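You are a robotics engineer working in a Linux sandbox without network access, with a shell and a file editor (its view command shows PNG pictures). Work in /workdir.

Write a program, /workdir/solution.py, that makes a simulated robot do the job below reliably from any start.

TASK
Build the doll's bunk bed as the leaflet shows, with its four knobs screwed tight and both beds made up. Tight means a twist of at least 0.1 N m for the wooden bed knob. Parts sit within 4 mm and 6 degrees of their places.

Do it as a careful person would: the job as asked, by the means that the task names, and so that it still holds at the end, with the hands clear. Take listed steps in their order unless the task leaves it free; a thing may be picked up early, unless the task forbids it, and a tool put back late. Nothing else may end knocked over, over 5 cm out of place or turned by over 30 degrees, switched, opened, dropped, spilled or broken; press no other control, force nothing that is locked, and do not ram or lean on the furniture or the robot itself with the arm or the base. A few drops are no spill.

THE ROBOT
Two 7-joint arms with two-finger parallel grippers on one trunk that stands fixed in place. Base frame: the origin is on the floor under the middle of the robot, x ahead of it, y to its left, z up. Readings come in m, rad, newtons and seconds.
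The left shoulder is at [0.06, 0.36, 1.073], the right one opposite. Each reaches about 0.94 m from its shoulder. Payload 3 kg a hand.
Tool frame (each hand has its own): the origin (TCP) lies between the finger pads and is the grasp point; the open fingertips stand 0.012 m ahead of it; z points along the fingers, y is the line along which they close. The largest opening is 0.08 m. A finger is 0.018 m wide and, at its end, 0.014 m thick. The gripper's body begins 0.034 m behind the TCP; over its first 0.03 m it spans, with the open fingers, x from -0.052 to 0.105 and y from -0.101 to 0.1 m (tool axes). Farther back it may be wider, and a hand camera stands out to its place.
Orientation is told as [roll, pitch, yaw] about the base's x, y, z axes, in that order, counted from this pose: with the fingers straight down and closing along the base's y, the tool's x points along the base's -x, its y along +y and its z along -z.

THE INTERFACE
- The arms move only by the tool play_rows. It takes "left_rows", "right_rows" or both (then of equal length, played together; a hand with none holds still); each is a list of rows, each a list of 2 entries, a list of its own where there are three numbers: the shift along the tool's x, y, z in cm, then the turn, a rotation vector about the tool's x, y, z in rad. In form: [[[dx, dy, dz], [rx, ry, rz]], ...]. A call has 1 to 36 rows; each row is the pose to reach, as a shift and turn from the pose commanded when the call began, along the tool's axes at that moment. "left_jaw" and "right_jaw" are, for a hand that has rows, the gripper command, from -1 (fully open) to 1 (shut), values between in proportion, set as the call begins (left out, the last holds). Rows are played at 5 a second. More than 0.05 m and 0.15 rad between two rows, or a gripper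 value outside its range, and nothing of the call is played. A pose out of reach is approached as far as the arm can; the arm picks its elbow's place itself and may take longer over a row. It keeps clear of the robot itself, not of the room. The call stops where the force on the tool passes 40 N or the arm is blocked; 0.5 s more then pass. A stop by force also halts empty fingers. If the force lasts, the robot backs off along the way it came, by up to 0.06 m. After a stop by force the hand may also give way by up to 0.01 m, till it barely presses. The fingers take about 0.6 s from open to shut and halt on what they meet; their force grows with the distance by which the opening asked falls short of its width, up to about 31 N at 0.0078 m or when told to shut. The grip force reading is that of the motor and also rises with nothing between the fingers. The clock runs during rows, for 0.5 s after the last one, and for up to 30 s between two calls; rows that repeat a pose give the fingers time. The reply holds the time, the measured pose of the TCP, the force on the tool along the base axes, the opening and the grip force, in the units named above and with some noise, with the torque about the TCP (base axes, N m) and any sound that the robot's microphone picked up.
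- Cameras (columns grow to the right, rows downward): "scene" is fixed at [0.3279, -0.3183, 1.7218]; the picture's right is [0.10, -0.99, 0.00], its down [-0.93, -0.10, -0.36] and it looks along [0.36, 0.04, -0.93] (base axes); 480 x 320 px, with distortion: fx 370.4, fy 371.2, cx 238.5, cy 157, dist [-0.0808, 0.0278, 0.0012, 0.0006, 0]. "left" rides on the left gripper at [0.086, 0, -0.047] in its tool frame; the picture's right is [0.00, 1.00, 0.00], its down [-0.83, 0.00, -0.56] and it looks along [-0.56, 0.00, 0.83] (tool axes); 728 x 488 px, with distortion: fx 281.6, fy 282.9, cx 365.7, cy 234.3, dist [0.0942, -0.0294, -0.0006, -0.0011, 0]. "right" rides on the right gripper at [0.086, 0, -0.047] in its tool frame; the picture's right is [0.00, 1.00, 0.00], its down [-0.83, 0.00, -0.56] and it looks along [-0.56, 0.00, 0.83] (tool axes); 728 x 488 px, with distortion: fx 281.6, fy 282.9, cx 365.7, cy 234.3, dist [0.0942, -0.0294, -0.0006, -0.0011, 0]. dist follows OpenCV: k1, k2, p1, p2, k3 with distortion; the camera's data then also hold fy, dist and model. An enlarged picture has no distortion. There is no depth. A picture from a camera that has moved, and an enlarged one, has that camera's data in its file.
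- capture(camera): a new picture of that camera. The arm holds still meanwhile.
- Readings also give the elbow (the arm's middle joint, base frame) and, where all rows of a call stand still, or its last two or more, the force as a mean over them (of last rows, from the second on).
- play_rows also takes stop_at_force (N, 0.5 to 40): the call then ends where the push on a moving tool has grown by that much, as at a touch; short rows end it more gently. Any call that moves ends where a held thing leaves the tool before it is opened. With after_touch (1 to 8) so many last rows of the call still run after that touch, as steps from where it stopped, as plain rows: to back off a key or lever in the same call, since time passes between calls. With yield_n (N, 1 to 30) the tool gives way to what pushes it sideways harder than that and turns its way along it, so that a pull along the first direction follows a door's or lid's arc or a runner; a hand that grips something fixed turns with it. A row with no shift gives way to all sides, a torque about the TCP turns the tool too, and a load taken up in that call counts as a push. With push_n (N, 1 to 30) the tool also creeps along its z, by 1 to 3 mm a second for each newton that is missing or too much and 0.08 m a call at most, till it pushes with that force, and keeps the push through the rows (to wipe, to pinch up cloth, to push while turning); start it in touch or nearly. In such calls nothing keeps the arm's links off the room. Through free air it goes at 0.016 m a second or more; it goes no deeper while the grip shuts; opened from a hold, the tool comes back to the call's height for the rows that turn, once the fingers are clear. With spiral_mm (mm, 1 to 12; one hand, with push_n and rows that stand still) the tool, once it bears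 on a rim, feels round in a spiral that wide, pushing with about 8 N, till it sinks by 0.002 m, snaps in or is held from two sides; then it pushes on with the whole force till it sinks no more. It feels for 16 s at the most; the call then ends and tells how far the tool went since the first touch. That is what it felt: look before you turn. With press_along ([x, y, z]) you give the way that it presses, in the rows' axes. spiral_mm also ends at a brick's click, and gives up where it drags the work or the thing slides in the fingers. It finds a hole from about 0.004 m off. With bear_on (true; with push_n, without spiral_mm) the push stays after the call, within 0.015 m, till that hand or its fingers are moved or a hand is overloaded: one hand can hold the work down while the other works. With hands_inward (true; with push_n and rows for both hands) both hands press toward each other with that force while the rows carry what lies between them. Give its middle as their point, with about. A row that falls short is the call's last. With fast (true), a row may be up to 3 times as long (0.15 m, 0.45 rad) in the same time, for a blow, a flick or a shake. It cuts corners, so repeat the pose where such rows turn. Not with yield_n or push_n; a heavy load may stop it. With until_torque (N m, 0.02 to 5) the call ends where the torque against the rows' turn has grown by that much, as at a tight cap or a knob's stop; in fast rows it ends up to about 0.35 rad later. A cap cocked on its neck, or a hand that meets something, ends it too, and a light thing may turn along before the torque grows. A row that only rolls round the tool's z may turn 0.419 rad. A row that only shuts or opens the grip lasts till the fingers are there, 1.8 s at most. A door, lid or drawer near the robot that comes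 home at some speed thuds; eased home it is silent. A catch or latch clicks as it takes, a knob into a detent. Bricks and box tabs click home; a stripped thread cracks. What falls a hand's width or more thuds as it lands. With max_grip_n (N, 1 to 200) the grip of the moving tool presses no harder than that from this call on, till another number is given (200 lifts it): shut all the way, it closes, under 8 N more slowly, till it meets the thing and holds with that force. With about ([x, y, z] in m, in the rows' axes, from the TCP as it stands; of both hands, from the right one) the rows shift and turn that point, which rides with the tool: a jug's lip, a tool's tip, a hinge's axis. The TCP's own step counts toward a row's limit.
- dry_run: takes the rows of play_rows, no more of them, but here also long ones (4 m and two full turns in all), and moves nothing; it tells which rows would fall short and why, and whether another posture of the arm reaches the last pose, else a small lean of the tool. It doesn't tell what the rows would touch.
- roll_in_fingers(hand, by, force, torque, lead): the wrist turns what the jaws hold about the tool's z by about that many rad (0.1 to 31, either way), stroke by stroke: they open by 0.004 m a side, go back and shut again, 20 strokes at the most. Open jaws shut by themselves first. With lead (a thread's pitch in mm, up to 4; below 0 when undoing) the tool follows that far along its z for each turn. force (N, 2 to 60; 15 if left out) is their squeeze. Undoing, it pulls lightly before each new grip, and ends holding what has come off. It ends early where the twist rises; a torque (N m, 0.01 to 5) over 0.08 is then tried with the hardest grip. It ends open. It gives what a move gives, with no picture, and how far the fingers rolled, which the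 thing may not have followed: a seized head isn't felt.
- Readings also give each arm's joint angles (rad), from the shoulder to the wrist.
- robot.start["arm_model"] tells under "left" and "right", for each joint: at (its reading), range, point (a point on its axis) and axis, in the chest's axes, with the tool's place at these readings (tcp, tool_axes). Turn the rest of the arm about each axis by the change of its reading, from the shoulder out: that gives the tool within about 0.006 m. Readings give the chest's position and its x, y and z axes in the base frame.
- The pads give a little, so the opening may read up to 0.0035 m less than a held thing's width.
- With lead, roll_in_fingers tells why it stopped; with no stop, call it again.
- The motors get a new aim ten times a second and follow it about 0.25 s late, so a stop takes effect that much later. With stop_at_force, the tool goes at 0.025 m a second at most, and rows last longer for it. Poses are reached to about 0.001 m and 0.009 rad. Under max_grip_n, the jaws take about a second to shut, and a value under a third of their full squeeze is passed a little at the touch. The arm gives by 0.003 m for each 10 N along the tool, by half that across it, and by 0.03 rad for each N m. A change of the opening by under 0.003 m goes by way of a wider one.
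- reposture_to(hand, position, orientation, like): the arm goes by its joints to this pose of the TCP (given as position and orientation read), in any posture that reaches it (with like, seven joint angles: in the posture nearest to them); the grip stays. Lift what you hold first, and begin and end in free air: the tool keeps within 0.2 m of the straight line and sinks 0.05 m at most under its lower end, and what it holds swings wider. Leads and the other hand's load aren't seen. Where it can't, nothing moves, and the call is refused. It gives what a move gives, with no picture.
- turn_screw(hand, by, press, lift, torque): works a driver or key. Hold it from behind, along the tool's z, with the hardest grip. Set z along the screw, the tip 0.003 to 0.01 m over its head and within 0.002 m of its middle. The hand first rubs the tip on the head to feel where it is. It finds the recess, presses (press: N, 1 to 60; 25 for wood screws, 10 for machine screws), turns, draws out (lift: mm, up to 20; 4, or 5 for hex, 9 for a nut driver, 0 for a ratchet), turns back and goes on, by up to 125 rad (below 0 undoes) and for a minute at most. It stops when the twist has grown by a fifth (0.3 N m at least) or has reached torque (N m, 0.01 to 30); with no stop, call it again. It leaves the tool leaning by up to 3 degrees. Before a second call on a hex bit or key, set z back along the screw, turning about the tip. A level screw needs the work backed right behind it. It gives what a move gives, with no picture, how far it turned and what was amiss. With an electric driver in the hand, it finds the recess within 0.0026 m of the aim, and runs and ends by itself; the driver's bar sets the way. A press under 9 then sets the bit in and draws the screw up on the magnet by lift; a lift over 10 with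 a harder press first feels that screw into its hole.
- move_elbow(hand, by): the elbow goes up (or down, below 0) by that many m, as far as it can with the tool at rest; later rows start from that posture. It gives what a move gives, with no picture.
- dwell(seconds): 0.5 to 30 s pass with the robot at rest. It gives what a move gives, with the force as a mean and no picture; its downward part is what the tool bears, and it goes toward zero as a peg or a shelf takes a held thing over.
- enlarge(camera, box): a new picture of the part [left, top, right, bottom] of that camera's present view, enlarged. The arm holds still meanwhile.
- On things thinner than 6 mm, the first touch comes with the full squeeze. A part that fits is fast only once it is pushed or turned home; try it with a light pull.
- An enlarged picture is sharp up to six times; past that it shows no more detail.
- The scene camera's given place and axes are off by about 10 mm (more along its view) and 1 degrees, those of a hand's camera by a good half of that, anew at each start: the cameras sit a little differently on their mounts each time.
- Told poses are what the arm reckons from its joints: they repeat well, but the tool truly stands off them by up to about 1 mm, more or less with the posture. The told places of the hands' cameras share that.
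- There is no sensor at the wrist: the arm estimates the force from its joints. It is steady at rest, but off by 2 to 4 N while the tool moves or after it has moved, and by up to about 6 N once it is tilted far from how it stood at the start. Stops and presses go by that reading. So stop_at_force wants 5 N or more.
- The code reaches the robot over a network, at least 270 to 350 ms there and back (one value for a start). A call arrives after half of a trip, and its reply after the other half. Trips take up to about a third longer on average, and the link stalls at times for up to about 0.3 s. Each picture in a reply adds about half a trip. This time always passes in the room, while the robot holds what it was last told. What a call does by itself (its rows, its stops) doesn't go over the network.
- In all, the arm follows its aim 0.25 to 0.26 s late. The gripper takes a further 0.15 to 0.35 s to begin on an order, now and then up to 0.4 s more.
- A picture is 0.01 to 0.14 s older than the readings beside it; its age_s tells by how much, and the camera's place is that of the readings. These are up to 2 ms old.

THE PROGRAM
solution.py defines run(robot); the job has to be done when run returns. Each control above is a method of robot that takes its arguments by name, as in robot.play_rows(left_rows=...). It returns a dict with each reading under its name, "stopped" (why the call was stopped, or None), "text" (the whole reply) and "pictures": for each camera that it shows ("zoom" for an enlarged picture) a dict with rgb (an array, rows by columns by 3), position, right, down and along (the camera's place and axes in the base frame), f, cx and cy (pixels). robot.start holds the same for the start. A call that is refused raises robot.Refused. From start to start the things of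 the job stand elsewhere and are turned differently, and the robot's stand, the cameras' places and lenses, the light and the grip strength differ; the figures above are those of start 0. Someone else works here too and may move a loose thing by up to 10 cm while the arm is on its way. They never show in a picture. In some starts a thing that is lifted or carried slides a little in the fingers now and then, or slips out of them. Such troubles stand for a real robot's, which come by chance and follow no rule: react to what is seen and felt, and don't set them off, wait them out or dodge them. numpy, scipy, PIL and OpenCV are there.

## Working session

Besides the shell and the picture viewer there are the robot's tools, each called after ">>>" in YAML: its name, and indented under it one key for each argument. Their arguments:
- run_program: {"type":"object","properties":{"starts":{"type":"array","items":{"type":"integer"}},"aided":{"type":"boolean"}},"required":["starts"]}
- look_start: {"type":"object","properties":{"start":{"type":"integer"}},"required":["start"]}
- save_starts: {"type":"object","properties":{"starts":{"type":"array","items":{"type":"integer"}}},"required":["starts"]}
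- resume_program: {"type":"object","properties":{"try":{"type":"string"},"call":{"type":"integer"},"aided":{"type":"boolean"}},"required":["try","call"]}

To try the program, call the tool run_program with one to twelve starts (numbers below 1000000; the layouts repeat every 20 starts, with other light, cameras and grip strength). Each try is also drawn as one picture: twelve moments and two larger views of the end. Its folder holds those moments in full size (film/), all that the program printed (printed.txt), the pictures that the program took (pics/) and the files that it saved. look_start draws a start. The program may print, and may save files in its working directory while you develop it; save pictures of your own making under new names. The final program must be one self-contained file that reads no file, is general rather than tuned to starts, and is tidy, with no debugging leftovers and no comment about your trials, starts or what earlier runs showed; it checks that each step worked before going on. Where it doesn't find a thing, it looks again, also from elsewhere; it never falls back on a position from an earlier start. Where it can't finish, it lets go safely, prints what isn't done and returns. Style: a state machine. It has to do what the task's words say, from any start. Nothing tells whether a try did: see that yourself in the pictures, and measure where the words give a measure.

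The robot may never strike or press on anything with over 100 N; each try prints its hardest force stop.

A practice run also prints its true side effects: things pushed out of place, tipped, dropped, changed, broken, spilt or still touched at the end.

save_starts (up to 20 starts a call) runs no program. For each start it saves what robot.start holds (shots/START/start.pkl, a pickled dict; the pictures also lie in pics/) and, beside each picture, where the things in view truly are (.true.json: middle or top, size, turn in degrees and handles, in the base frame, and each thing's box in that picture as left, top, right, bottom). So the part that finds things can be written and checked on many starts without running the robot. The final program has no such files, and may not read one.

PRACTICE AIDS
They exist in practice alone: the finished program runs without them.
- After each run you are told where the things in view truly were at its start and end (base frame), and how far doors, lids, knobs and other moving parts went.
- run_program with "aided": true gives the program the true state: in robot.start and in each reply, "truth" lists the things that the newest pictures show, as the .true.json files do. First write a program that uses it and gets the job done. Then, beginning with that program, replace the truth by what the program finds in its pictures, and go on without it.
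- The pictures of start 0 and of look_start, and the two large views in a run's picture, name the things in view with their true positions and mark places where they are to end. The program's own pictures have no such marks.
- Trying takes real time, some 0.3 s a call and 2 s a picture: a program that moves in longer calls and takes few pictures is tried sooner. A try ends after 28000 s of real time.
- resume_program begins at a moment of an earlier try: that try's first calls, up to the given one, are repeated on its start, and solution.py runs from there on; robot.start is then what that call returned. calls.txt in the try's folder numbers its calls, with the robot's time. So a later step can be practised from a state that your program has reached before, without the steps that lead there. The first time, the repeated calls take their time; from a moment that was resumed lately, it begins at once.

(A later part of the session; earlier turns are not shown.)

```bash
cd /workdir && sed -n 1,330p src/d_job.py
```

```text
# ---------------------------------------------------------------- the job

STROKE = 2 * WRIST_RANGE
STROKE_SINK = THREAD_PITCH * STROKE / 360
FREE_STROKES = 5
KNOB_OPENING = 32
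KNOB_SEAT = 16
TIGHT = 0.2
MOST_TRIES = 7
# how a part may sit in the fingers: as taken, slid down, or slid and turned; each as first guesses and a freedom
SLIDES = [([(0, 0, 0)], (1, 0.6, 1, 0.3, 1, 0.5)),
          ([(0, z, 0) for z in (-4, 3, 7, 12)], (1, 0.6, 4, 0.3, 1, 0.5)),
          ([(x, z, a) for x in (-5, 0, 5) for z in (0, 7) for a in (-8, 8)], (4, 0.6, 4, 0.3, 6, 0.5))]


class Job:
    """The state machine: each state is a method that does one thing and returns the next state."""

    def __init__(self, robot):
        readings = dict(robot.start)
        self.left, self.right = Arm(robot, "left", readings), Arm(robot, "right", readings)
        self.first_pictures = list(robot.start["pictures"].values())
        self.board = None
        self.holders, self.loose, self.built = [], [], []
        self.steps = list(LEAFLET)
        self.slack_knobs = []
        self.part = None        # the part of the present step
        self.move = None        # the plan for it
        self.grip = None        # its pose in the tool frame while it is held
        self.tries = 0

    def run(self):
        state = self.find_board
        while state:
            try:
                state = state()
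            except Trouble as trouble:
                print(f"{state.__name__}: {trouble}")
                self.tries += 1
                state = None if state == self.give_up else self.recover if self.tries < MOST_TRIES else self.give_up

    # -- what is known

    @property
    def standing(self):
        """Everything on the board."""
        return self.holders + self.built + self.loose

    @property
    def scene(self):
        return [self.board, *self.standing]

    @property
    def step(self):
        return self.steps[0]

    def base(self, kind):
        return next(thing for thing in [self.board, *self.built] if thing.kind is kind)

    @property
    def goal(self):
        return self.base(self.step.base).pose @ self.step.place

    def along_board(self, pose):
        """Of a pose and its half turn, the one whose front is the board's front."""
        return pose if pose[:3, 0] @ self.board.pose[:3, 0] > 0 else pose @ turn(z=180)

    # -- moving about

    def travel(self, arm, goal, gap=15, opening=None):
        """Goes up, across and down to the goal, or to as near above it as leaves a gap to everything."""
        points = hand_points(max(arm.opening, opening or 0))
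        if self.grip is not None and arm is self.right:
            points = np.vstack([points, place(self.grip, self.part.model.points)])
        relief, start = Relief(self.board, self.standing), arm.pose
        end = raised(goal, max(0, gap - arm.clearance(relief, goal, points, wide=True)))
        height = max(pose[2, 3] + 15 - arm.clearance(relief, pose, points, wide=True)
                     for pose in [start, *arm.path(start, end, 15)])
        arm.move(*(raised(pose, max(0, height - pose[2, 3])) for pose in (start, end)), end, opening=opening)

    def rise(self, arm, gap=25):
        self.travel(arm, arm.pose, gap)

    def park(self, arm):
        home = tool_pose(arm.shoulder + (290, 90 * arm.outward, 30), 0)
        arm.move(raised(arm.pose, max(0, home[2, 3] - 40 - arm.pose[2, 3])), home)

    def look_from(self, target, distance, yaw, slope):
        """A picture of a point of the board, with the heading counted from the board's length."""
        pose = self.board.pose
        self.travel(self.right, looking_at(place(pose, target), distance, heading(pose[:3, 0]) + yaw, slope))
        return self.look()

    def look(self):
        view = self.right.look()
        if self.grip is not None:
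            view.screens.append(Thing(self.part.model, self.right.pose @ self.grip))
        return view

    def overview(self):
        places = sorted((-230, 0, 190), key=lambda x: np.linalg.norm(place(self.board.pose, (x, 0, 0))
                                                                     - self.right.pose[:3, 3]))
        return [self.look_from((x, 40, 0), 390, 90, 72) for x in sorted(places, reverse=bool(places[0] > 0))]

    def bed_views(self):
        corners = np.vstack([thing.corners for thing in self.built])
        middle = place(inverse(self.board.pose), (corners.min(0) + corners.max(0)) / 2)
        return [self.right.zoom(self.look_from(middle, 300, yaw, 56), corners) for yaw in (45, 130)]

    # -- keeping track of things

    def follow_bed(self, views, frame, about):
        """Fits one frame of the bed and the posts, most exactly near a point, and moves the rest with them."""
        self.move_bed(shift(z=self.board.pose[2, 3] - self.built[0].pose[2, 3]))
        frame_and_posts = [frame] + [thing for thing in self.built if thing.kind is POST]
        before = [thing.pose for thing in frame_and_posts]
        support = fit(views, self.scene, frame_and_posts, (4, 4, 0.4, 0, 0, 2), pivot=shift(*about))
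        change = frame.pose @ inverse(before[0])
        for thing, pose in zip(frame_and_posts, before):
            thing.pose = pose
        if support > 0.55:
            self.move_bed(change)
        return support

    def move_bed(self, change):
        for thing in self.built:
            thing.pose = change @ thing.pose

    def find_bed(self, views):
        frame = self.built[0]
        rest = [thing for thing in self.scene if thing not in self.built]
        model = merged(self.built, frame.pose)
        plan = Plan(views, self.board.pose, BOARD_HALF - 40)
        facing = heading((inverse(self.board.pose) @ frame.pose)[:3, 0])
        _, support, pose = best_match(views, rest, model, plan, headings=(facing - 90, facing + 90))
        if support < 0.5:
            raise Trouble("the bed is not to be seen")
        self.move_bed(pose @ inverse(frame.pose))

    def follow_part(self, views, part):
        """Fits a loose part about where it was, whichever way round it is."""
        with_holder = [part, part.holder] if part.holder else [part]
        support = fit(views, self.scene, with_holder, (5, 5, 0, 0, 0, 5), reach=4)
        if part.kind.lookalike is not None:
            others = [thing for thing in self.scene if thing is not part]
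            rivals = [Thing(part.model, pose) for pose in (part.pose, part.pose @ part.kind.lookalike)]
            same, turned_round = (fit(views, others, [rival], (1, 1, 0, 0, 0, 1), reach=1.5) for rival in rivals)
            if turned_round > same + 0.015:
                part.pose = rivals[1].pose
                support = fit(views, self.scene, with_holder, (3, 3, 0, 0, 0, 3))
        return support

    def sightings(self, views, kind, plan):
        """The best matches for a part of this kind, as (quality, pose, holder): in a holder, then lying about."""
        holders = [holder for holder in self.holders if holder.model is kind.holder]
        for holder in holders:
            if not any(part.holder is holder for part in self.loose):
                part = Thing(kind.model, raised(holder.pose, kind.in_holder))
                yield 2 * fit(views, self.scene, [part], (1, 1, 1, 2, 2, 2)) - 1.1, part.pose, holder
        if kind.holder and len(holders) < sum(step.kind is kind for step in LEAFLET):
            pair = merged([Thing(kind.holder, np.eye(4)), Thing(kind.model, shift(z=kind.in_holder))], np.eye(4))
            quality, _, pose = best_match(views, self.scene, pair, plan, headings=(0, 360 / len(kind.model.twins)))
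            yield quality + 0.15, raised(pose, kind.in_holder), Thing(kind.holder, pose)
        for rest in kind.rests:
            headings = (0, 360 / len(kind.model.twins) if rest[2, 2] == 1 else 360)
            quality, _, pose = best_match(views, self.scene, kind.model, plan, rest, headings)
            yield quality, pose, None

    def find_part(self, views, kind, plan):
        """Adds the best match for a part of this kind to the loose parts; returns whether there was one."""
        part, best = Thing(kind.model, np.eye(4), kind), 0
        for quality, pose, holder in self.sightings(views, kind, plan):
            if quality > best:
                best, part.pose, part.holder = quality, pose, holder
            if best > (0.55 if part.holder else 0.7):
                break
        if best < 0.45:
            return False
        self.loose.append(part)
        if part.holder and part.holder not in self.holders:
            self.holders.append(part.holder)
        self.follow_part(views, part)
        return True

    def missing(self, kind):
        wanted = sum(step.kind is kind and step.base is not BOARD for step in self.steps)
        held = [self.part] if self.grip is not None else []
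        return wanted - sum(part.kind is kind for part in self.loose + held)

    def take_stock(self, views):
        """Checks the bed and each loose part in views of the whole board, and seeks those that are not in place."""
        if self.follow_bed(views, self.built[0], self.built[0].pose[:3, 3]) < 0.75:
            self.find_bed(views)
        for part in list(self.loose):
            if self.follow_part(views, part) < (0.55 if part.holder else 0.85):
                self.loose.remove(part)
        for kind in (UPPER_FRAME, MATTRESS, BLUE_PILLOW, PURPLE_PILLOW, GUARD_RAIL, POST, LADDER, KNOB):
            while self.missing(kind) > 0:
                if not self.find_part(views, kind, Plan(views, self.board.pose, BOARD_HALF, self.standing)):
                    break

    def follow_held(self, views):
        """Fits the held part in the fingers; it counts as slid only where that fits clearly better."""
        tool = self.right.pose
        plumb = tool @ turn(y=np.degrees(np.arctan2(-tool[2, 0], -tool[2, 2])))
        for view in views:
            view.screens.pop()
        support, pose = -1, None
        for guesses, freedom in SLIDES if self.part.model.radius > 30 else SLIDES[:2]:
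            if support > 0.93:
                break
            matches = []
            for x, z, angle in guesses:
                part = Thing(self.part.model, plumb @ shift(x, 0, z) @ turn(y=angle) @ inverse(plumb) @ tool @ self.grip)
                matches.append((fit(views, self.scene, [part], freedom, 3, plumb), part.pose))
            better, other = max(matches, key=lambda match: match[0])
            if better > support + 0.2 * (1 - support) + 0.04:
                support, pose = better, other
        for view in views:
            view.screens.append(Thing(self.part.model, pose))
        self.part.pose, self.grip = pose, inverse(tool) @ pose
        return support

    def still_held(self):
        if self.right.opening < self.move.width - 3.5:
            self.grip = None
            raise Trouble(f"the {self.part.kind.name} slipped out of the fingers")

    # -- states: getting to know the board

    def find_board(self):
        self.park(self.left)
        views = [View(picture) for picture in self.first_pictures]
        for yaw in (None, -30, 30, 0):
            if yaw is not None:
                self.right.move(tool_pose(self.right.shoulder + (380, 100, 60), yaw, 10))
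                views += [self.right.look(), View(self.right.call("capture", camera="scene")["pictures"]["scene"])]
            score, pose = search_board(views)
            if score > 0.6:
                self.board = Thing(BOARD.model, pose, BOARD)
                return self.calibrate_camera
        raise Trouble("the green board is not to be seen")

    def calibrate_camera(self):
        """Finds how the camera sits on the hand, from the lower frame as seen from several sides."""
        views = self.overview()
        for reach in (30, 10):
            fit(views, [], [self.board], (50, 50, 50, 0, 0, 10), reach)
        plan = Plan(views, self.board.pose, BOARD_HALF - 40)
        _, support, pose = best_match(views, [self.board], LOWER_FRAME.model, plan, headings=(-90, 90),
                                      freedom=(20, 20, 5, 0, 0, 10))
        if support < 0.4:
            raise Trouble("the lower frame is not to be seen")
        frame = Thing(LOWER_FRAME.model, pose, LOWER_FRAME)
        middle = place(inverse(self.board.pose) @ pose, (0, 0, 30))
        close = [self.right.zoom(self.look_from(middle, 245, yaw, slope), frame.corners)
                 for yaw, slope in ((150, 60), (90, 75), (10, 56))]
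        sightings = []
        for view in views + close:
            _, support, seen = best_match([view], [self.board], frame.model, Plan([view], pose, (16, 16)),
                                          headings=(-4, 4), freedom=(20, 20, 20, 2, 2, 5))
            if support > 0.65:
                sightings.append((view, seen))
        if len(sightings) < 5:
            raise Trouble("the lower frame does not show clearly")
        correction, frame.pose, error = calibrate(sightings, pose)
        if error > 0.6:
            raise Trouble("the views of the lower frame do not agree")
        self.right.correction = correction
        for view in views:
            view.pose = view.told @ correction
        self.board.pose[2, 3] = frame.pose[2, 3]
        fit(views, [], [self.board], ON_A_LEVEL, 6)
        self.built = [frame]
        self.take_stock(views)
        return self.choose

    def survey(self):
        """Looks over the whole board, and if the next part does not show, from more sides."""
        views = self.overview()
        self.take_stock(views)
        for target, yaw in (((-150, 60, 0), 20), ((0, 90, 0), 120), ((150, 60, 0), 160)):
            if self.grip is not None or any(part.kind is self.step.kind for part in self.loose):
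                return self.choose if self.grip is None else self.carry
            views.append(self.look_from(target, 330, yaw, 80))
            self.take_stock(views)
        if any(part.kind is self.step.kind for part in self.loose):
            return self.choose
        raise Trouble(f"no {self.step.kind.name} is to be seen")

    # -- states: putting a part in its place

    def choose(self):
        self.steps = [step for step in self.steps if step.base is not BOARD]
        if self.slack_knobs and self.step.kind is not KNOB:
            return self.tighten_knobs
        if not self.steps:
            return self.finish
        parts = [part for part in self.loose if part.kind is self.step.kind]
        if not parts:
            return self.survey
        parts.sort(key=lambda part: difference(part.pose, self.built[0].pose)[0])
        for detour, self.part in itertools.product((False, True), parts):
            others = [thing for thing in self.standing if thing is not self.part]
            task = self.right, self.part, self.goal, others, self.board, self.step.kind is KNOB
            aside, self.move = plan_detour(*task) if detour else (None, plan_move(*task))
            if self.move:
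                if detour:
                    self.steps.insert(0, Step(self.step.kind, BOARD, inverse(self.board.pose) @ aside))
                return self.approach
        raise Trouble(f"there is no way to take the {self.step.kind.name}")

    def approach(self):
        """Goes over the part and looks whether it is still there."""
        part, expected = self.part, self.part.pose
        self.travel(self.right, part.pose @ self.move.hold, 28, self.move.width + part.kind.slack[0])
        views = [self.look()]
        if self.follow_part(views, part) < (0.55 if part.holder or self.tries else 0.8):
            raise Trouble(f"the {part.kind.name} is not where it was")
        distance, angle = difference(expected, part.pose)
        return self.grasp if distance < 6 and angle < 6 else self.choose

    def grasp(self):
        arm, part = self.right, self.part
        pick = part.pose @ self.move.hold
        arm.move(raised(pick, arm.pose[2, 3] - pick[2, 3] - 10))
        if arm.feel_to(pick, 8) and difference(arm.pose, pick)[0] > 3:
            raise Trouble(f"the fingers met something over the {part.kind.name}")
```

```bash
cd /workdir && sed -n 331,560p src/d_job.py; cat src/z_dev.py; cat build.sh lg.sh; cat dev/t.py
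```

```text
        arm.set_fingers(0, max_grip_n=part.kind.squeeze)
        if abs(arm.opening - self.move.width + 0.7) > 2.5:
            arm.set_fingers(self.move.width + part.kind.slack[0])
            raise Trouble(f"the fingers missed the {part.kind.name}")
        grip = inverse(arm.pose) @ part.pose
        self.grip = shift(y=-place(grip, self.move.point)[1]) @ grip
        self.loose.remove(part)
        part.holder = None
        arm.move(raised(arm.pose, 30), stride=10)
        return self.carry

    def put_pose(self, height=0.0):
        """The tool's pose that has the held part at its goal, or some height above it."""
        return raised(self.goal @ self.move.twin @ inverse(self.grip), height)

    def carry(self):
        self.still_held()
        aside = self.step.stand_off * (-1 if self.move.point[1] > 0 else 1) * self.goal[:3, 1]
        self.travel(self.right, shift(*aside) @ self.put_pose(self.step.depth + 6), gap=8)
        return self.align

    def align(self):
        """Brings the part just over its place, by looking at both in the same picture."""
        arm, step = self.right, self.step
        for first in (True, False, False, False):
            self.still_held()
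            views = [self.look()]
            self.follow_held(views)
            if step.base is not BOARD and (first or not step.stand_off):
                if self.follow_bed(views, self.base(step.base), self.goal[:3, 3]) < (0.55 if self.tries else 0.65):
                    raise Trouble("the bed is not where it was")
            over = self.put_pose(step.depth + 6)
            distance, angle = difference(arm.pose, over)
            if distance < 5 and angle < 3:
                return self.seat
            height = max(arm.pose[2, 3] - over[2, 3], 0)
            arm.move(raised(over, height), stride=15)
            if height > 2 and arm.feel_to(over, 8):
                raise Trouble(f"the {self.part.kind.name} met something over its place")
        raise Trouble(f"the {self.part.kind.name} does not come to rest over its place")

    def seat(self):
        arm, step = self.right, self.step
        firm = step.pegged or step.kind is KNOB
        arm.follow(arm.path(arm.pose, self.put_pose(step.depth + 3), 2.0)
                   + arm.path(self.put_pose(step.depth + 3), self.put_pose(-3 if firm else 0), 4.0), stop_at_force=6)
        for feeling_round in ({}, {"spiral_mm": 2.5}):
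            if step.pegged and arm.pose[2, 3] > self.put_pose(2.5)[2, 3]:
                arm.press(9, rows=10, **feeling_round)
        self.still_held()
        if arm.pose[2, 3] > self.put_pose(3)[2, 3]:
            raise Trouble(f"the {step.kind.name} does not go in")
        return self.run_down if step.kind is KNOB and step.base is not BOARD else self.release

    def run_down(self):
        """Screws the knob most of the way down, which takes too little twist to move the bed."""
        arm = self.right
        arm.roll(arm.attitude(arm.pose)[2] + WRIST_RANGE, STROKE_SINK + 0.5)
        for _ in range(FREE_STROKES - 1):
            arm.roll(-STROKE, arm.pose[2, 3] - self.goal[2, 3] - 12, wait=3, opening=KNOB_OPENING)
            if arm.roll(STROKE, STROKE_SINK, wait=3, opening=0):
                break
        return self.release

    def release(self):
        arm, part = self.right, self.part
        arm.set_fingers(self.move.width + part.kind.slack[1])
        part.pose, self.grip = self.goal @ self.move.twin, None
        if part.kind is KNOB and self.step.base is not BOARD:
            part.pose = raised(part.pose, -FREE_STROKES * STROKE_SINK)
        (self.loose if self.step.base is BOARD else self.built).append(part)
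        self.rise(arm)
        return self.check

    def sits_right(self, views, part, step):
        """Fits a part that was put in its place; a pegged one that is near enough counts as being there exactly."""
        pegged = step.pegged or part.kind is KNOB
        expected = part.pose
        support = fit(views, self.scene, [part], (1, 1, 2, 1, 1, 3) if pegged else (5, 5, 1, 1, 1, 5))
        distance, angle = difference(expected, part.pose)
        if support < 0.55 or distance > (4.5 if part.kind is KNOB else 3) or angle > 4:
            return False
        if pegged:
            part.pose = expected
        return True

    def check(self):
        """Looks whether the part sits as it should, and if it seems not to, again from farther off."""
        part, step = self.part, self.step
        if step.base is BOARD:
            return self.choose
        views = [self.look()]
        if self.follow_bed(views, self.base(step.base), part.pose[:3, 3]) < 0.55 or not self.sits_right(views, part, step):
            part.pose = self.goal @ self.move.twin @ shift(z=-FREE_STROKES * STROKE_SINK * (part.kind is KNOB))
            views = self.bed_views()
            if self.follow_bed(views, self.base(step.base), part.pose[:3, 3]) < 0.7:
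                self.find_bed(views)
            if not self.sits_right(views, part, step):
                self.built.remove(part)
                self.loose.append(part)
                raise Trouble(f"the {part.kind.name} does not sit right")
        if part.kind is KNOB:
            self.slack_knobs.append((part, step))
        self.steps.pop(0)
        self.tries = 0
        return self.choose

    # -- states: tightening

    def hold_bed(self, arm, end):
        """Presses on the rail at the head end (-1) or the foot end (1), leaning away from the other hand."""
        frame = self.base(UPPER_FRAME)
        touch = frame.pose @ tool_pose((81.6 * end, 0, 29), 90 + 90 * end, -20)
        self.travel(arm, touch, 10, opening=0)
        if not arm.feel_to(raised(touch, -6)) or difference(arm.pose, touch)[0] > 5:
            raise Trouble(f"the {arm.side} hand does not feel the bed")
        arm.press(10, rows=6, bear_on=True)

    def take_knob(self, arm, point, wrist):
        """Lets go of a knob, turns the wrist back and grips it anew."""
        arm.roll(arm.attitude(arm.pose)[2] - wrist, wait=3, lift=2, opening=KNOB_OPENING)
        arm.move(arm.upright(point, wrist))
        arm.set_fingers(0, max_grip_n=200)
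        if abs(arm.opening - 21.3) > 2.5:
            raise Trouble("the fingers missed a knob")

    def twist_rises(self, arm, point, angle, doubtful):
        """Turns the knob in the fingers. Where they may be slipping on it unfelt, the twist is tried more slowly."""
        if arm.roll(angle, THREAD_PITCH * angle / 360, stride=14, until_torque=TIGHT):
            return True
        if not doubtful:
            return False
        self.take_knob(arm, point, 0)
        reply = arm.call("roll_in_fingers", hand=arm.side, by=1.5, force=30, torque=0.75 * TIGHT)
        return "rose to the torque" in (reply["stopped"] or "")

    def tighten(self, arm, knob, step):
        """Screws a knob tight.

        On its way down it drags its post round as far as the socket lets it. So it is backed off once, which drags
        the post the other way; the post is set square, and pressed down while the knob is tightened for good.
        """
        frame = self.base(UPPER_FRAME)
        over_seat = *step.place[:2, 3], KNOB_SEAT + 17.5
        self.travel(arm, arm.upright(place(frame.pose, over_seat), WRIST_RANGE), 10, KNOB_OPENING + 6)
        if arm is self.right:
            self.follow_bed([self.look()], frame, place(frame.pose, over_seat))
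        point = place(frame.pose, over_seat)
        grip = arm.upright(point, WRIST_RANGE)
        arm.move(raised(grip, arm.pose[2, 3] - grip[2, 3] - 4))
        if arm.feel_to(grip, 8) and difference(arm.pose, grip)[0] > 3:
            raise Trouble("the fingers met something over a knob")
        for stroke in range(10):
            self.take_knob(arm, point, WRIST_RANGE)
            if self.twist_rises(arm, point, STROKE, doubtful=stroke > 2):
                self.take_knob(arm, point, 30)
                arm.roll(-60, stride=10)
                arm.roll(6, stride=2.1)
                arm.play([(0, 0, 3, 0, 0, 0)])
                if self.twist_rises(arm, point, 130, doubtful=True):
                    arm.set_fingers(KNOB_OPENING)
                    knob.pose = frame.pose @ shift(*step.place[:2, 3], KNOB_SEAT)
                    return
        raise Trouble("a knob does not get tight")

    def tighten_knobs(self):
        """One hand keeps the bed from turning while the other tightens the two knobs at the far end."""
        for worker, helper, end in ((self.right, self.left, 1), (self.left, self.right, -1)):
            knobs = [(knob, step) for knob, step in self.slack_knobs if step.place[0, 3] * end > 0]
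            if knobs:
                self.travel(worker, worker.upright(place(self.base(UPPER_FRAME).pose, (130 * end, 0, 70)), 90))
                self.hold_bed(helper, -end)
            for knob, step in knobs:
                self.tighten(worker, knob, step)
                self.slack_knobs.remove((knob, step))
                self.rise(worker)
            self.rise(helper)
        self.park(self.left)
        self.tries = 0
        return self.choose

    # -- states: trouble, and the end

    def recover(self):
        if not self.built:
            return self.find_board
        if self.grip is not None:
            self.still_held()
            self.rise(self.right)
            return self.survey
        for arm in (self.left, self.right):
            if arm.opening > 2:
                arm.set_fingers(min(arm.opening + 8, 80))
            self.rise(arm)
        self.park(self.left)
        return self.survey

    def give_up(self):
        print("Not done:", ", ".join([step.kind.name for step in self.steps if step.base is not BOARD]
                                     + ["tightening a knob"] * len(self.slack_knobs)))
        arm = self.right
        if self.grip is not None:
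            _, spot = next(Relief(self.board, self.standing).free_places(1))
            corners = place(arm.pose @ self.grip, self.part.model.corners)
            down = shift(*(spot[:3, 3] - (*corners.mean(0)[:2], corners[:, 2].min()))) @ arm.pose
            self.travel(arm, down)
            arm.feel_to(down)
            arm.set_fingers(80)
        for arm in (self.left, self.right):
            self.park(arm)

    def finish(self):
        self.park(self.right)
        print("The bunk bed is built.")


def run(robot):
    Job(robot).run()


# ======================================================== development only
import pickle, time, os, sys, traceback
np.set_printoptions(precision=1, suppress=True, linewidth=220)
KINDS={k.name:k for k in (BOARD,LOWER_FRAME,UPPER_FRAME,MATTRESS,BLUE_PILLOW,PURPLE_PILLOW,POST,KNOB,LADDER,GUARD_RAIL)}
BP=shift(647,-222.5,729)@turn(z=-45)
def rel(p,base=None):
    q=inverse(BP if base is None else base)@p; return np.r_[q[:3,3],rotation_vector(q)]
LOG=open('log.txt','w'); TRUTH=open('truth.pkl','wb'); DEV={'n':0,'job':None,'pic':0,'fit':0,'truth':None}
def log(*a): print(*a,file=LOG,flush=True)
def pack(t): 
    if t is None: return None
    name=t.kind.name if t.kind else next(('H',k.name) for k in KINDS.values() if k.holder is t.model)
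    return (name,t.pose)
def pstep(s): return LEAFLET.index(s) if s in LEAFLET else (s.kind.name,s.place)
def ustep(s): return LEAFLET[s] if isinstance(s,int) else Step(KINDS[s[0]],BOARD,s[1])
def dump(job,state):
    things=[job.board]+job.standing+([job.part] if job.part and job.part not in job.standing else [])
    ix=lambda t: None if t is None else things.index(t)
    d=dict(state=state,things=[pack(t) for t in things],holder=[ix(t.holder) if t else None for t in things],holders=[ix(t) for t in job.holders],loose=[ix(t) for t in job.loose],built=[ix(t) for t in job.built],
       part=ix(job.part),steps=[pstep(s) for s in job.steps],slack=[(ix(k),pstep(s)) for k,s in job.slack_knobs],grip=job.grip,move=None if job.move is None else dict(job.move.__dict__),
       corr=job.right.correction,gains=job.right.gains,readings={k:v for k,v in job.right.readings.items() if k not in('pictures','truth')},tries=job.tries,n=DEV['n'],extra={k:v for k,v in job.__dict__.items() if isinstance(v,(int,float,bool,str))})
    return d
def restore(job,d):
    T=[Thing(KINDS[n[1]].holder,p) if isinstance(n,tuple) else Thing(KINDS[n].model,p,KINDS[n]) for n,p in d['things']]
    for t,h in zip(T,d['holder']): t.holder=None if h is None else T[h]
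    job.board=T[0]; job.holders,job.loose,job.built=([T[i] for i in d[k]] for k in('holders','loose','built'))
    job.part=None if d['part'] is None else T[d['part']]; job.steps=[ustep(s) for s in d['steps']]; job.slack_knobs=[(T[k],ustep(s)) for k,s in d['slack']]
    job.grip=d['grip']; job.move=None if d['move'] is None else Move(**d['move']); job.right.correction=d['corr']; job.right.gains=d['gains']; job.__dict__.update(d['extra']); DEV['n']=d['n']
_call=Arm.call
def call(self,control,**a):
    DEV['n']+=1
    try: r=_call(self,control,**a)
    except Trouble as e: log('   REFUSED',e); raise
    tr=''
    if 'truth' in r:
        T=DEV['truth']=r['truth']; T=T['things'] if isinstance(T,dict) else T; job=DEV['job']
        pickle.dump((DEV['n'],r.get('t'),T),TRUTH); TRUTH.flush()
        if job.grip is not None and self is job.right and control=='capture':
            c=place(self.pose@job.grip,job.part.model.middle); sz=np.ptp(job.part.model.corners,axis=0).max()
            C=[x for x in T if 'centre' in x and abs(1000*max(x['size'])-sz)<4]
            if C:
                x=min(C,key=lambda x:np.linalg.norm(1000*np.array(x['centre'])-c))
                log('      TRUE held',x['name'],'off in tool',(1000*np.array(x['centre'])-c)@self.pose[:3,:3],'tilt',x.get('tilt'),'yaw',x.get('yaw'))
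    if control not in('capture','enlarge'):
        ex=[l[:150] for l in r['text'].split('\n') if not l.startswith(('left_','right_','chest','t:','right joints','left joints','stopped')) and l.strip()]
        rows=a.get(self.side+'_rows',[])
        log(f"   #{DEV['n']} t={r.get('t')} {self.side[0]} {control if control!='play_rows' else len(rows)}",{k:(round(v,2) if isinstance(v,float) else v) for k,v in a.items() if not k.endswith('rows') and k!='press_along'},rel(self.pose)[:3],'wr',round(self.attitude(self.pose)[2]),'q7',r[self.side+'_joint angles'][6],'w',round(self.opening,1),'g',r[self.side+'_finger_force'],'F',r[self.side+'_ft_force'],'Tz',r[self.side+'_torque'][2],(r['stopped'] or '')[:130],ex or '')
    return r
Arm.call=call
_view=Arm.view
def view(self,picture):
    v=_view(self,picture); v.n=DEV['n']; v.raw=picture; v.tool=self.pose; v.opening=self.opening
    pickle.dump(dict(pic={**picture,'rgb':cv2.imencode('.png',picture['rgb'])[1]},tool=self.pose,opening=self.opening,truth=DEV['truth']),open(f'v{v.n:03d}.pkl','wb'))
    return v
Arm.view=view
def mark(v,scene,things):
    im=getattr(v,'drawn',None)
    if im is None: im=v.drawn=np.ascontiguousarray(v.rgb.clip(0,255).astype(np.uint8))
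    o=outline(v,scene+[x for x in things if x not in scene],things)
    if len(o[0]):
        off,tr,den=match_edges(v,*o,0.4)
        for p,d,w,x in zip(v.project(o[0])[0],off,tr,den):
            cv2.circle(im,tuple(np.round(p*16).astype(int)),12,(0,255,0) if w>0.2 and abs(d)<1.5 else (255,0,0) if x else (255,255,0),-1,cv2.LINE_AA,4)
    cv2.imwrite(f'v{v.n:03d}.jpg',im[::-1,::-1,::-1])
_fit=fit
def fit(views,scene,things,*a,**k):
    p0=things[0].pose; s=_fit(views,scene,things,*a,**k)
    if things[0].kind:
        who=sys._getframe(1).f_code.co_name; t=things[0]; job=DEV['job']
        log(f'      fit {who} {t.kind.name} v{[v.n for v in views]} sup {s:.2f}',rel(t.pose),'moved',rel(t.pose,p0))
        if len(views)<3:
            for v in views: mark(v,scene,things)
    return s
_fh=Job.follow_held
def follow_held(self,views):
    g=self.grip; s=_fh(self,views); c=self.part.model.middle
    log(f'      held {self.part.kind.name} v{[v.n for v in views]} sup {s:.2f}',rel(self.part.pose),'slid',place(self.grip,c)-place(g,c),rotation_vector(self.grip@inverse(g)))
    v=views[0]; scr=v.screens.pop(); mark(v,self.scene,[self.part]); v.screens.append(scr); return s
Job.follow_held=follow_held
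_bm=best_match
def best_match(views,scene,model,plan,*a,**k):
    r=_bm(views,scene,model,plan,*a,**k)
    log('      match',next((x.name for x in KINDS.values() if x.model is model),'composite'),round(r[0],2),round(r[1],2),rel(r[2])); return r
_cal=calibrate
def calibrate(*a):
    r=_cal(*a); log('      calibrate',rel(r[0],np.eye(4)),rel(r[1]),round(r[2],2)); return r
RESUME=None; STOP=None
def run(robot):
    start=robot.start
    class R:
        Refused=robot.Refused
        def __getattr__(s,k): return getattr(robot,k)
    r=R(); d=None
    if RESUME and start.get('t',1)>0:
        d=pickle.load(open(RESUME,'rb')); r.start={**d['readings'],**{k:v for k,v in start.items() if k!='pictures'},'pictures':{}}
    job=DEV['job']=Job(r)
    if d: restore(job,d)
    for name in 'find_board calibrate_camera survey choose approach grasp carry align seat run_down release check tighten_knobs recover give_up finish inspect regrip'.split():
        if not hasattr(job,name): continue
        def wrap(f,name):
            def g():
                log(f"== {name} after call {DEV['n']} step {job.steps[0].kind.name if job.steps else None}/{len(job.steps)} cpu {time.process_time():.0f}")
                if job.built: pickle.dump(dump(job,name),open(f"s{DEV['n']:03d}_{name}.pkl",'wb'))
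                if STOP and STOP(job,name): return None
                try: return f()
                except Trouble as e: log('TROUBLE',e); raise
            g.__name__=name; return g
        setattr(job,name,wrap(getattr(job,name),name))
    if d: job.find_board_,job.find_board=job.find_board,getattr(job,d['state'])
    try: job.run()
    except Exception: log(traceback.format_exc()); raise
    print('t',job.right.readings['t'],'calls',DEV['n'],'cpu',round(time.process_time()))
#!/bin/bash
# ./build.sh final | ./build.sh dev 'extra python'
cd /workdir
cat src/[a-y]_*.py > solution.py
if [ "$1" = dev ]; then cat src/z_dev.py >> solution.py; echo "$2" >> solution.py; fi
python -c "import solution"
#!/bin/bash
# lg.sh run from to  : compact log between call numbers
awk -v a=$2 -v b=$3 '/after call/{n=$5} /^   #/{n=substr($1,2)+0} n>=a && n<=b' runs/$1/log.txt | sed -e "s/ q7 [-0-9.]*//; s/'//g; s/  */ /g; s/ cpu.*//; s/after call //; s/right_//; s/fit follow_//" | cut -c1-${4:-200}
import sys,pickle,glob,importlib,os,time
import numpy as np, cv2
os.chdir('/tmp')
for f in sorted(glob.glob('/workdir/src/[a-z]_*.py')): exec(compile(open(f).read(),f,'exec'))
os.chdir('/workdir')
fit=_fit
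np.set_printoptions(precision=2,suppress=True,linewidth=200)
ST0=pickle.load(open('/workdir/shots/0/start.pkl','rb'))
def loadjob(run,pat):
    f=sorted(glob.glob(f'/workdir/runs/{run}/s{pat}*.pkl'))[0]; d=pickle.load(open(f,'rb'))
    class R: start={**d['readings'],'pictures':{}}; Refused=Exception
    job=Job(R); restore(job,d); DEV['job']=job; return job
def loadview(run,n,job):
    d=pickle.load(open(f'/workdir/runs/{run}/v{n:03d}.pkl','rb')); p=dict(d['pic']); p['rgb']=cv2.imdecode(p['rgb'],1)
    v=View(p,job.right.correction,job.right.gains,[Thing(Model(finger_shapes(d['opening'])),d['tool'])]); v.n=n; v.tool=d['tool']; v.truth=d['truth']; v.opening=d['opening']
    if job.grip is not None: v.screens.append(Thing(job.part.model,d['tool']@job.grip))
    return v
def draw(v,scene,things,reach=0.4):
    im=np.ascontiguousarray(v.rgb.clip(0,255).astype(np.uint8))
    scene=scene+[t for t in things if t not in scene]
    o=outline(v,scene,things)
    if len(o[0]):
        off,tr,den=match_edges(v,*o,reach); px=v.project(o[0])[0]
        for p,n,d,t,x in zip(px,o[1],off,tr,den):
            c=(0,255,0) if t>0.2 and abs(d)<1.5 else (255,0,0) if x else (255,255,0)
            cv2.circle(im,tuple(np.round(p*16).astype(int)),12,c,-1,cv2.LINE_AA,4)
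    return im[::-1,::-1,::-1]
def sheet(ims,cols=2,name='m1',size=(728,488)):
    ims=[cv2.resize(np.ascontiguousarray(i),size) for i in ims]
    while len(ims)%cols: ims.append(ims[0]*0)
    cv2.imwrite(f'/workdir/pics/{name}.png',np.vstack([np.hstack(ims[i:i+cols]) for i in range(0,len(ims),cols)]))
```

```bash
cd /workdir && ls runs/019_start26 | grep -v -E '^(v|s)[0-9]' ; for d in runs/019_*; do echo "$d: $(awk '/== tighten_knobs/{f=1} f' $d/log.txt | grep -E 'until_torque|roll_in' | head -4 | sed -e "s/.* wr /wr /; s/q7 [-0-9.]*//; s/F \[[^]]*\]//" | cut -c1-70 | tr '\n' '|')"; done
```

```text
calls.txt
film
film.png
log.txt
pics
printed.txt
solution.py
truth.pkl
runs/019_start26: wr -150  w 21.1 g 36.2  Tz 0.08  |wr -150  w 20.5 g 35.5  Tz 0.04  |
runs/019_start27: wr 113  w 21.0 g 39.9  Tz 0.07 stopped in row 4 (right hand): the torq|wr -150  w 21.1 g 39.8  Tz 0.07  |wr -150  w 20.2 g 40.0  Tz 0.18  |wr 96  w 20.9 g 40.0  Tz 0.13 stopped in row 5 (right hand): the torqu|
runs/019_start28: wr -150  w 20.9 g 44.3  Tz -0.15  |wr -150  w 20.2 g 43.7  Tz 0.01  |wr 18  w 20.5 g 43.9  Tz -0.24 stopped in row 11 (right hand): the tor|wr 144  w 20.9 g 44.3  Tz -0.18 stopped in row 2 (right hand): the tor|
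runs/019_start29: wr -150  w 21.1 g 24.8  Tz -0.08  |wr -150  w 21.1 g 25.3  Tz -0.08  |
runs/019_start30: wr -150  w 20.9 g 34.4  Tz -0.03  |wr -150  w 20.7 g 33.7  Tz 0.02  |
runs/019_start31: wr -150  w 21.5 g 21.2  Tz 0.16  ['stops so far: 1, the hardest at 40 |wr -150  w 20.8 g 21.0  Tz -0.01  ['stops so far: 1, the hardest at 40|
runs/019_start32: wr -150  w 20.9 g 40.7  Tz 0.05  |wr -150  w 20.5 g 39.6  Tz 0.18  |
runs/019_start33: wr -150  w 21.1 g 34.0  Tz 0.17  |
runs/019_start34: wr -150  w 21.5 g 21.2  Tz -0.11  |wr -150  w 20.7 g 21.1  Tz 0.03  |
runs/019_start35: 
runs/019_start38: wr -151  w 21.1 g 26.2  Tz 0.06  |wr -150  w 20.8 g 25.9  Tz 0.05  |
runs/019_start39: wr -150  w 21.1 g 24.0  Tz 0.05  |wr -150  w 20.9 g 23.8  Tz 0.04  |
```

```bash
cd /workdir && awk '/== tighten_knobs/{f=1} f' runs/019_start26/log.txt | sed -e "s/ q7 [-0-9.]*//; s/'//g; s/  */ /g; s/ cpu.*//" | cut -c1-230 | head -48; grep -h -E "roll_in_fingers" runs/01[0-8]*/log.txt 2>/dev/null | cut -c1-330 | head -8
```

```text
== tighten_knobs after call 222 step mattress/4
 #223 t=553.1 r 20 {} [118.4 40.8 185.7] wr 10 w 32.1 g 0.0 F [0.3, 1.3, -0.6] Tz 0.07 
 #224 t=556.6 r 13 {} [129.7 27.7 183.9] wr 90 w 32.1 g 0.0 F [1.1, 0.6, 0.1] Tz 0.08 
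 #225 t=562.5 l 21 {left_jaw: 1.0} [-82.5 41.1 175.3] wr 38 w 0.0 g 28.1 F [0.4, -1.3, 1.2] Tz -0.26 
 #226 t=565.5 l 10 {stop_at_force: 6.0} [-80.3 41.2 145.8] wr 38 w 0.0 g 27.8 F [0.3, -0.6, 0.4] Tz -0.1 stopped in row 10 (left hand): the force on the tool changed by as much as was asked; the commanded pose now lies on the rows
 #227 t=567.6 l 6 {push_n: 10, bear_on: True} [-80. 41. 145.8] wr 38 w 0.0 g 28.1 F [-0.5, -0.8, 9.4] Tz -0.05 
 #228 t=570.4 r 10 {right_jaw: 0.05} [ 87.5 -7.1 173.8] wr 150 w 38.1 g 0.0 F [0.4, 0.5, 0.6] Tz 0.14 
 fit follow_bed upper frame v[229] sup 0.88 [ 0.8 37. 113.5 0. 0. -3.8] moved [ 0.1 1. -0.7 0. 0. -0. ]
 #230 t=572.4 r 1 {} [ 87.1 -7.2 170.1] wr 150 w 38.1 g 0.2 F [-0.8, 0.4, 0.7] Tz 0.05 
 #231 t=574.4 r 6 {stop_at_force: 8} [ 86.3 -6.6 146.5] wr 150 w 38.1 g 0.0 F [0.5, 0.7, 0.1] Tz 0.29 
 #232 t=576.4 r 4 {right_jaw: 0.2} [ 87.3 -6.6 149.1] wr 150 w 32.1 g 0.0 F [0.4, 0.8, -0.9] Tz 0.05 
 #233 t=577.5 r 1 {} [ 86.5 -6.8 146.7] wr 150 w 32.1 g 0.0 F [1.4, -0.1, -0.3] Tz 0.04 
 #234 t=578.8 r 1 {max_grip_n: 200, right_jaw: 1.0} [ 86.6 -7. 146.8] wr 150 w 21.1 g 36.3 F [1.3, -0.6, 0.2] Tz 0.06 
 #235 t=584.0 r 22 {until_torque: 0.2} [ 86.2 -6.7 146.2] wr -150 w 21.1 g 36.2 F [-0.3, -2.3, 1.3] Tz 0.08 
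 REFUSED play_rows was refused: row 4 steps farther than a row can; nothing moved
TROUBLE play_rows was refused: row 4 steps farther than a row can; nothing moved
== recover after call 236 step mattress/4
 #237 t=586.3 l 5 {} [-80.8 41.2 184.2] wr 38 w 0.0 g 27.8 F [-0.4, -1.7, 0.7] Tz -0.09 
 #238 t=587.4 l 1 {} [-80. 41.4 191.1] wr 37 w 0.0 g 28.0 F [0.0, -0.9, -0.3] Tz -0.12 
 #239 t=589.0 r 1 {right_jaw: 0.27} [ 86.3 -7. 146.2] wr -150 w 29.2 g 0.1 F [1.4, 0.4, 1.2] Tz 0.01 
 #240 t=590.9 r 5 {} [ 86.2 -7.1 188.2] wr -150 w 29.2 g 0.0 F [0.8, -0.1, 0.0] Tz 0.04 
 #241 t=592.1 l 22 {} [-80. 41.2 251.2] wr 38 w 0.0 g 27.4 F [0.8, -0.5, 0.9] Tz -0.08 [left hand out of reach, approached as far as the arm can: row 2 (row 2: the arm would meet the other arm; short by 0.012 m and 0.0 rad)]
 #242 t=596.5 l 17 {} [-685.9 262.5 375.6] wr 28 w 0.0 g 28.4 F [2.2, -0.8, -0.9] Tz -0.14 
== survey after call 242 step mattress/4
 #243 t=601.8 r 22 {} [-228.6 -11.1 301.5] wr -35 w 29.2 g 0.1 F [0.6, 1.9, 0.1] Tz -0.01 
 #245 t=604.9 r 8 {} [ -0.1 -11.2 301.2] wr -13 w 29.2 g 0.0 F [-0.2, 0.4, 0.0] Tz 0.03 
 #247 t=607.7 r 7 {} [190. -11.8 300.6] wr 0 w 29.2 g 0.1 F [0.6, -0.4, -0.4] Tz -0.03 
 fit follow_bed lower frame v[244, 246, 248] sup 0.92 [ 0.6 36.8 -0.6 0. 0. -3.8] moved [-0.2 -0.3 0.1 0. 0. -0. ]
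 fit follow_part mattress v[244, 246, 248] sup 0.99 [ 225.7 -109.8 -0.8 0. 0. 0. ] moved [-0.2 0.1 0. 0. 0. -0.1]
 fit follow_part purple pillow v[244, 246, 248] sup 0.83 [ 351.9 -109.4 -0.8 0. 0. 178.9] moved [0.1 0. 0. 0. 0. 0.5]
 fit follow_part guard rail v[244, 246, 248] sup 0.90 [-174.3 -80. 1.2 -0. -0. -179.9] moved [-0. -0.3 0. 0. 0. 0. ]
 fit follow_part ladder v[244, 246, 248] sup 0.89 [-309.5 -85.4 -0.8 0. 0. -0.3] moved [1.7 0.5 0. 0. 0. 0.2]
 match purple pillow 0.67 0.81 [ 352. -109.4 -0.8 0. 0. 178.3]
 fit follow_part purple pillow v[244, 246, 248] sup 0.83 [ 352. -109.4 -0.8 0. 0. 178.8] moved [ 0. -0. 0. 0. 0. 0.5]
== choose after call 248 step mattress/4
== tighten_knobs after call 248 step mattress/4
 #249 t=613.6 r 16 {} [130.9 28.5 184.6] wr 90 w 29.2 g 0.0 F [1.0, 1.1, 0.2] Tz 0.21 
 #250 t=618.8 l 21 {left_jaw: 1.0} [-80. 44.8 178.7] wr 38 w 0.0 g 27.6 F [-0.1, -1.0, 0.9] Tz -0.18 
 #251 t=619.9 l 1 {} [-80.4 41.9 177.2] wr 37 w 0.0 g 27.8 F [1.1, 0.2, 1.1] Tz -0.35 
 #252 t=622.7 l 10 {stop_at_force: 6.0} [-80.4 41.6 145.7] wr 38 w 0.0 g 27.8 F [0.7, -1.5, 1.4] Tz -0.06 stopped in row 10 (left hand): the force on the tool changed by as much as was asked; the commanded pose now lies on the row
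 #253 t=624.7 l 6 {push_n: 10, bear_on: True} [-80.5 41.6 145.6] wr 38 w 0.0 g 27.6 F [0.4, -0.7, 10.3] Tz -0.01 
 #254 t=627.7 r 10 {right_jaw: 0.05} [ 86.5 -7.4 175. ] wr 150 w 38.1 g 0.0 F [0.7, 0.7, -0.6] Tz 0.14 
 fit follow_bed upper frame v[255] sup 0.89 [ 0.3 37. 113.6 0. 0. -3.9] moved [-0.3 0.2 -0.6 0. 0. -0.2]
 #256 t=629.5 r 1 {} [ 86.5 -7.5 170. ] wr 150 w 38.1 g 0.0 F [1.0, 0.0, 0.3] Tz 0.21 
 #257 t=631.6 r 6 {stop_at_force: 8} [ 86.3 -6.9 148.1] wr 150 w 38.1 g 0.1 F [-0.3, 0.7, 0.3] Tz 0.21 
 #258 t=633.6 r 4 {right_jaw: 0.2} [ 86.8 -6.9 149.6] wr 150 w 32.1 g 0.1 F [0.0, 1.1, -0.3] Tz 0.06 
 #259 t=634.7 r 1 {} [ 86.7 -6.8 146.8] wr 150 w 32.1 g 0.1 F [-0.7, 1.6, 0.0] Tz 0.16 
 #260 t=636.1 r 1 {max_grip_n: 200, right_jaw: 1.0} [ 86.7 -6.8 147.2] wr 150 w 20.8 g 35.7 F [0.5, 1.9, 0.3] Tz 0.1 
   #252 t=601.8 r roll_in_fingers {'hand': 'right', 'by': 1.5, 'force': 30, 'torque': 0.22} [ 89.4  -9.5 147.8] wr -11 q7 -0.749 w 33.1 F [1.1, 2.8, 1.9] Tz -0.11 the twist at the wrist rose to the torque asked for ['fingers rolled: 0.035', 'strokes: 2']
   #281 t=682.4 r roll_in_fingers {'hand': 'right', 'by': 1.5, 'force': 30, 'torque': 0.22} [ 92.   63.9 147.7] wr -103 q7 1.204 w 32.7 F [2.0, 1.2, 1.7] Tz 0.08 the twist at the wrist rose to the torque asked for ['fingers rolled: 0.681', 'strokes: 3']
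   #324 t=786.0 l roll_in_fingers {'hand': 'left', 'by': 1.5, 'force': 30, 'torque': 0.22} [-89.6  -4.  148.5] wr -157 q7 -3.245 w 32.3 F [-0.6, -1.5, -2.7] Tz -0.11 the twist at the wrist rose to the torque asked for ['fingers rolled: 0.681', 'strokes: 2']
   #353 t=864.8 l roll_in_fingers {'hand': 'left', 'by': 1.5, 'force': 30, 'torque': 0.22} [-86.6  71.2 147.4] wr -86 q7 -2.072 w 33.1 F [-0.1, -1.4, -1.0] Tz -0.09 the twist at the wrist rose to the torque asked for ['fingers rolled: 0.017', 'strokes: 2']
```

```bash
cd /workdir && grep -n "stops so far" runs/019_start31/log.txt | head -1 | cut -c1-120; ./lg.sh 019_start31 72 82 230; echo; grep -n -B14 -A3 "does not go in" runs/019_start33/log.txt | sed -e "s/ q7 [-0-9.]*//; s/'//g; s/  */ /g; s/ cpu.*//" | cut -c1-200 | head -24
```

```text
76:   #30 t=74.2 r 1 {'right_jaw': -0.7} [ 0.9 28.9 44.2] wr 76 q7 -1.768 w 67.5 g 0.0 F [0.6, -2.3, -0.4] Tz 0.0 stoppe
 #72 t=145.6 r 1 {jaw: 0.35} [-88.6 68.2 109.7] wr -23 w 25.5 g 0.0 F [1.2, -4.4, -1.8] Tz -0.01 [stops so far: 1, the hardest at 40 N]
 #73 t=147.7 r 6 {} [-89.2 68.4 174.7] wr -23 w 25.5 g 0.1 F [0.8, -1.5, 0.8] Tz -0.09 [stops so far: 1, the hardest at 40 N]
== check 73 step post/12
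 bed lower frame v[74] sup 0.79 [ 0.6 29.9 -0.4 0. 0. -0.2] moved [-0. -0.4 -0.1 0. 0. -0. ]
 fit sits_right post v[74] sup 0.93 [-88.4 68.1 24.8 -0.1 0. 0. ] moved [-0.1 -0. 0.1 -0.1 0. 0.2]
== choose 74 step post/11
== approach 74 step post/11
 #75 t=150.9 r 7 {jaw: 0.15} [-279.2 116. 130.4] wr -42 w 33.5 g 0.1 F [1.0, -1.1, 2.2] Tz -0.05 [stops so far: 1, the hardest at 40 N]
 part post v[76] sup 0.97 [-279.1 115.1 1.7 0. 0. -0.3] moved [0.7 0.3 0. 0. 0. 0.4]
== grasp 76 step post/11
 #77 t=152.4 r 1 {} [-279.2 114. 120.4] wr -42 w 33.5 g 0.0 F [1.0, -0.5, 1.8] Tz -0.04 [stops so far: 1, the hardest at 40 N]
 #78 t=155.0 r 9 {stop_at_force: 8} [-279.1 115.6 86.1] wr -42 w 33.5 g 0.0 F [-0.3, -2.1, -0.6] Tz -0.01 [stops so far: 1, the hardest at 40 N]
 #79 t=156.5 r 1 {max_grip_n: 200, jaw: 1.0} [-279.2 115.7 86.3] wr -42 w 13.7 g 20.9 F [0.6, -2.3, 0.8] Tz -0.05 [stops so far: 1, the hardest at 40 N]
 #80 t=158.1 r 4 {} [-279.7 115.9 116.1] wr -42 w 13.7 g 21.2 F [-0.4, -3.9, -0.3] Tz -0.06 [stops so far: 1, the hardest at 40 N]
== carry 80 step post/11
 #81 t=162.7 r 19 {} [ 90.3 -7.3 138.7] wr -6 w 13.7 g 20.7 F [1.1, -1.7, -2.2] Tz 0.01 [stops so far: 1, the hardest at 40 N]
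== align 81 step post/11
 TRUE held bed post off in tool [1. 1. 0.1] tilt 0 yaw -45.0
 held post v[82] sup 0.93 [90.5 -8.5 54. -0.4 -0.3 -0.2] slid [0.3 0.3 0.1] [-0.1 0.4 0. ]
 bed lower frame v[82] sup 0.95 [-0.5 30.1 -0.2 0. 0. -0.1] moved [-1.1 0.1 0. 0. 0. 0.1]

61- #22 t=63.0 r 1 {max_grip_n: 10, right_jaw: 1.0} [224.6 -14.3 21.7] wr 93 w 55.8 g 9.2 F [0.1, -0.4, 1.2] Tz 0.21 
62- #23 t=64.7 r 4 {} [224.9 -14.8 52.3] wr 93 w 55.8 g 8.9 F [0.3, -0.8, -0.5] Tz 0.06 
63-== carry after call 23 step mattress/15
64- #24 t=67.5 r 10 {} [ -1.6 -15.8 70.1] wr 78 w 55.8 g 8.6 F [-0.9, -1.1, -0.5] Tz 0.12 
65-== align after call 24 step mattress/15
66- TRUE held doll mattress off in tool [ 0.7 -0.7 -0.1] tilt 0 yaw -45.0
67- held mattress v[25] sup 0.97 [ -0.8 -15.2 47.2 0.1 0.1 0.1] slid [ 0.3 -0.7 0.7] [ 0.1 -0.1 -0. ]
68- fit follow_bed lower frame v[25] sup 0.92 [-0.1 29.2 -0.8 0. 0. -0. ] moved [ 0.2 -0.1 -0.3 0. 0. -0.1]
69- #26 t=69.7 r 3 {} [ 0. 28.8 69.3] wr 76 w 55.8 g 9.0 F [-0.6, -0.3, -0.1] Tz 0.14 
70- #27 t=71.2 r 3 {stop_at_force: 8} [-0.9 29.1 61.5] wr 76 w 55.8 g 8.8 F [-0.8, -0.1, -0.1] Tz 0.07 
71- TRUE held doll mattress off in tool [-0.2 1.1 -0.4] tilt 0 yaw -45.0
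72- held mattress v[28] sup 0.98 [-0.7 28.7 38.9 -0.1 0.2 0. ] slid [-0.5 1. -0.2] [-0.1 0. 0.1]
73-== seat after call 28 step mattress/15
74- #29 t=74.0 r 7 {stop_at_force: 6} [ 0.1 28.9 53.1] wr 75 w 55.8 g 8.4 F [-0.8, -0.4, 0.6] Tz -0.09 stopped in row 6 (right hand): the force on the tool changed by as much as was asked; the command
75:TROUBLE the mattress does not go in
76-== recover after call 29 step mattress/15
77- #30 t=75.8 r 5 {} [-0.1 28.4 87.4] wr 75 w 55.8 g 9.0 F [0.4, -0.4, -1.0] Tz 0.08 
78-== survey after call 30 step mattress/15
```

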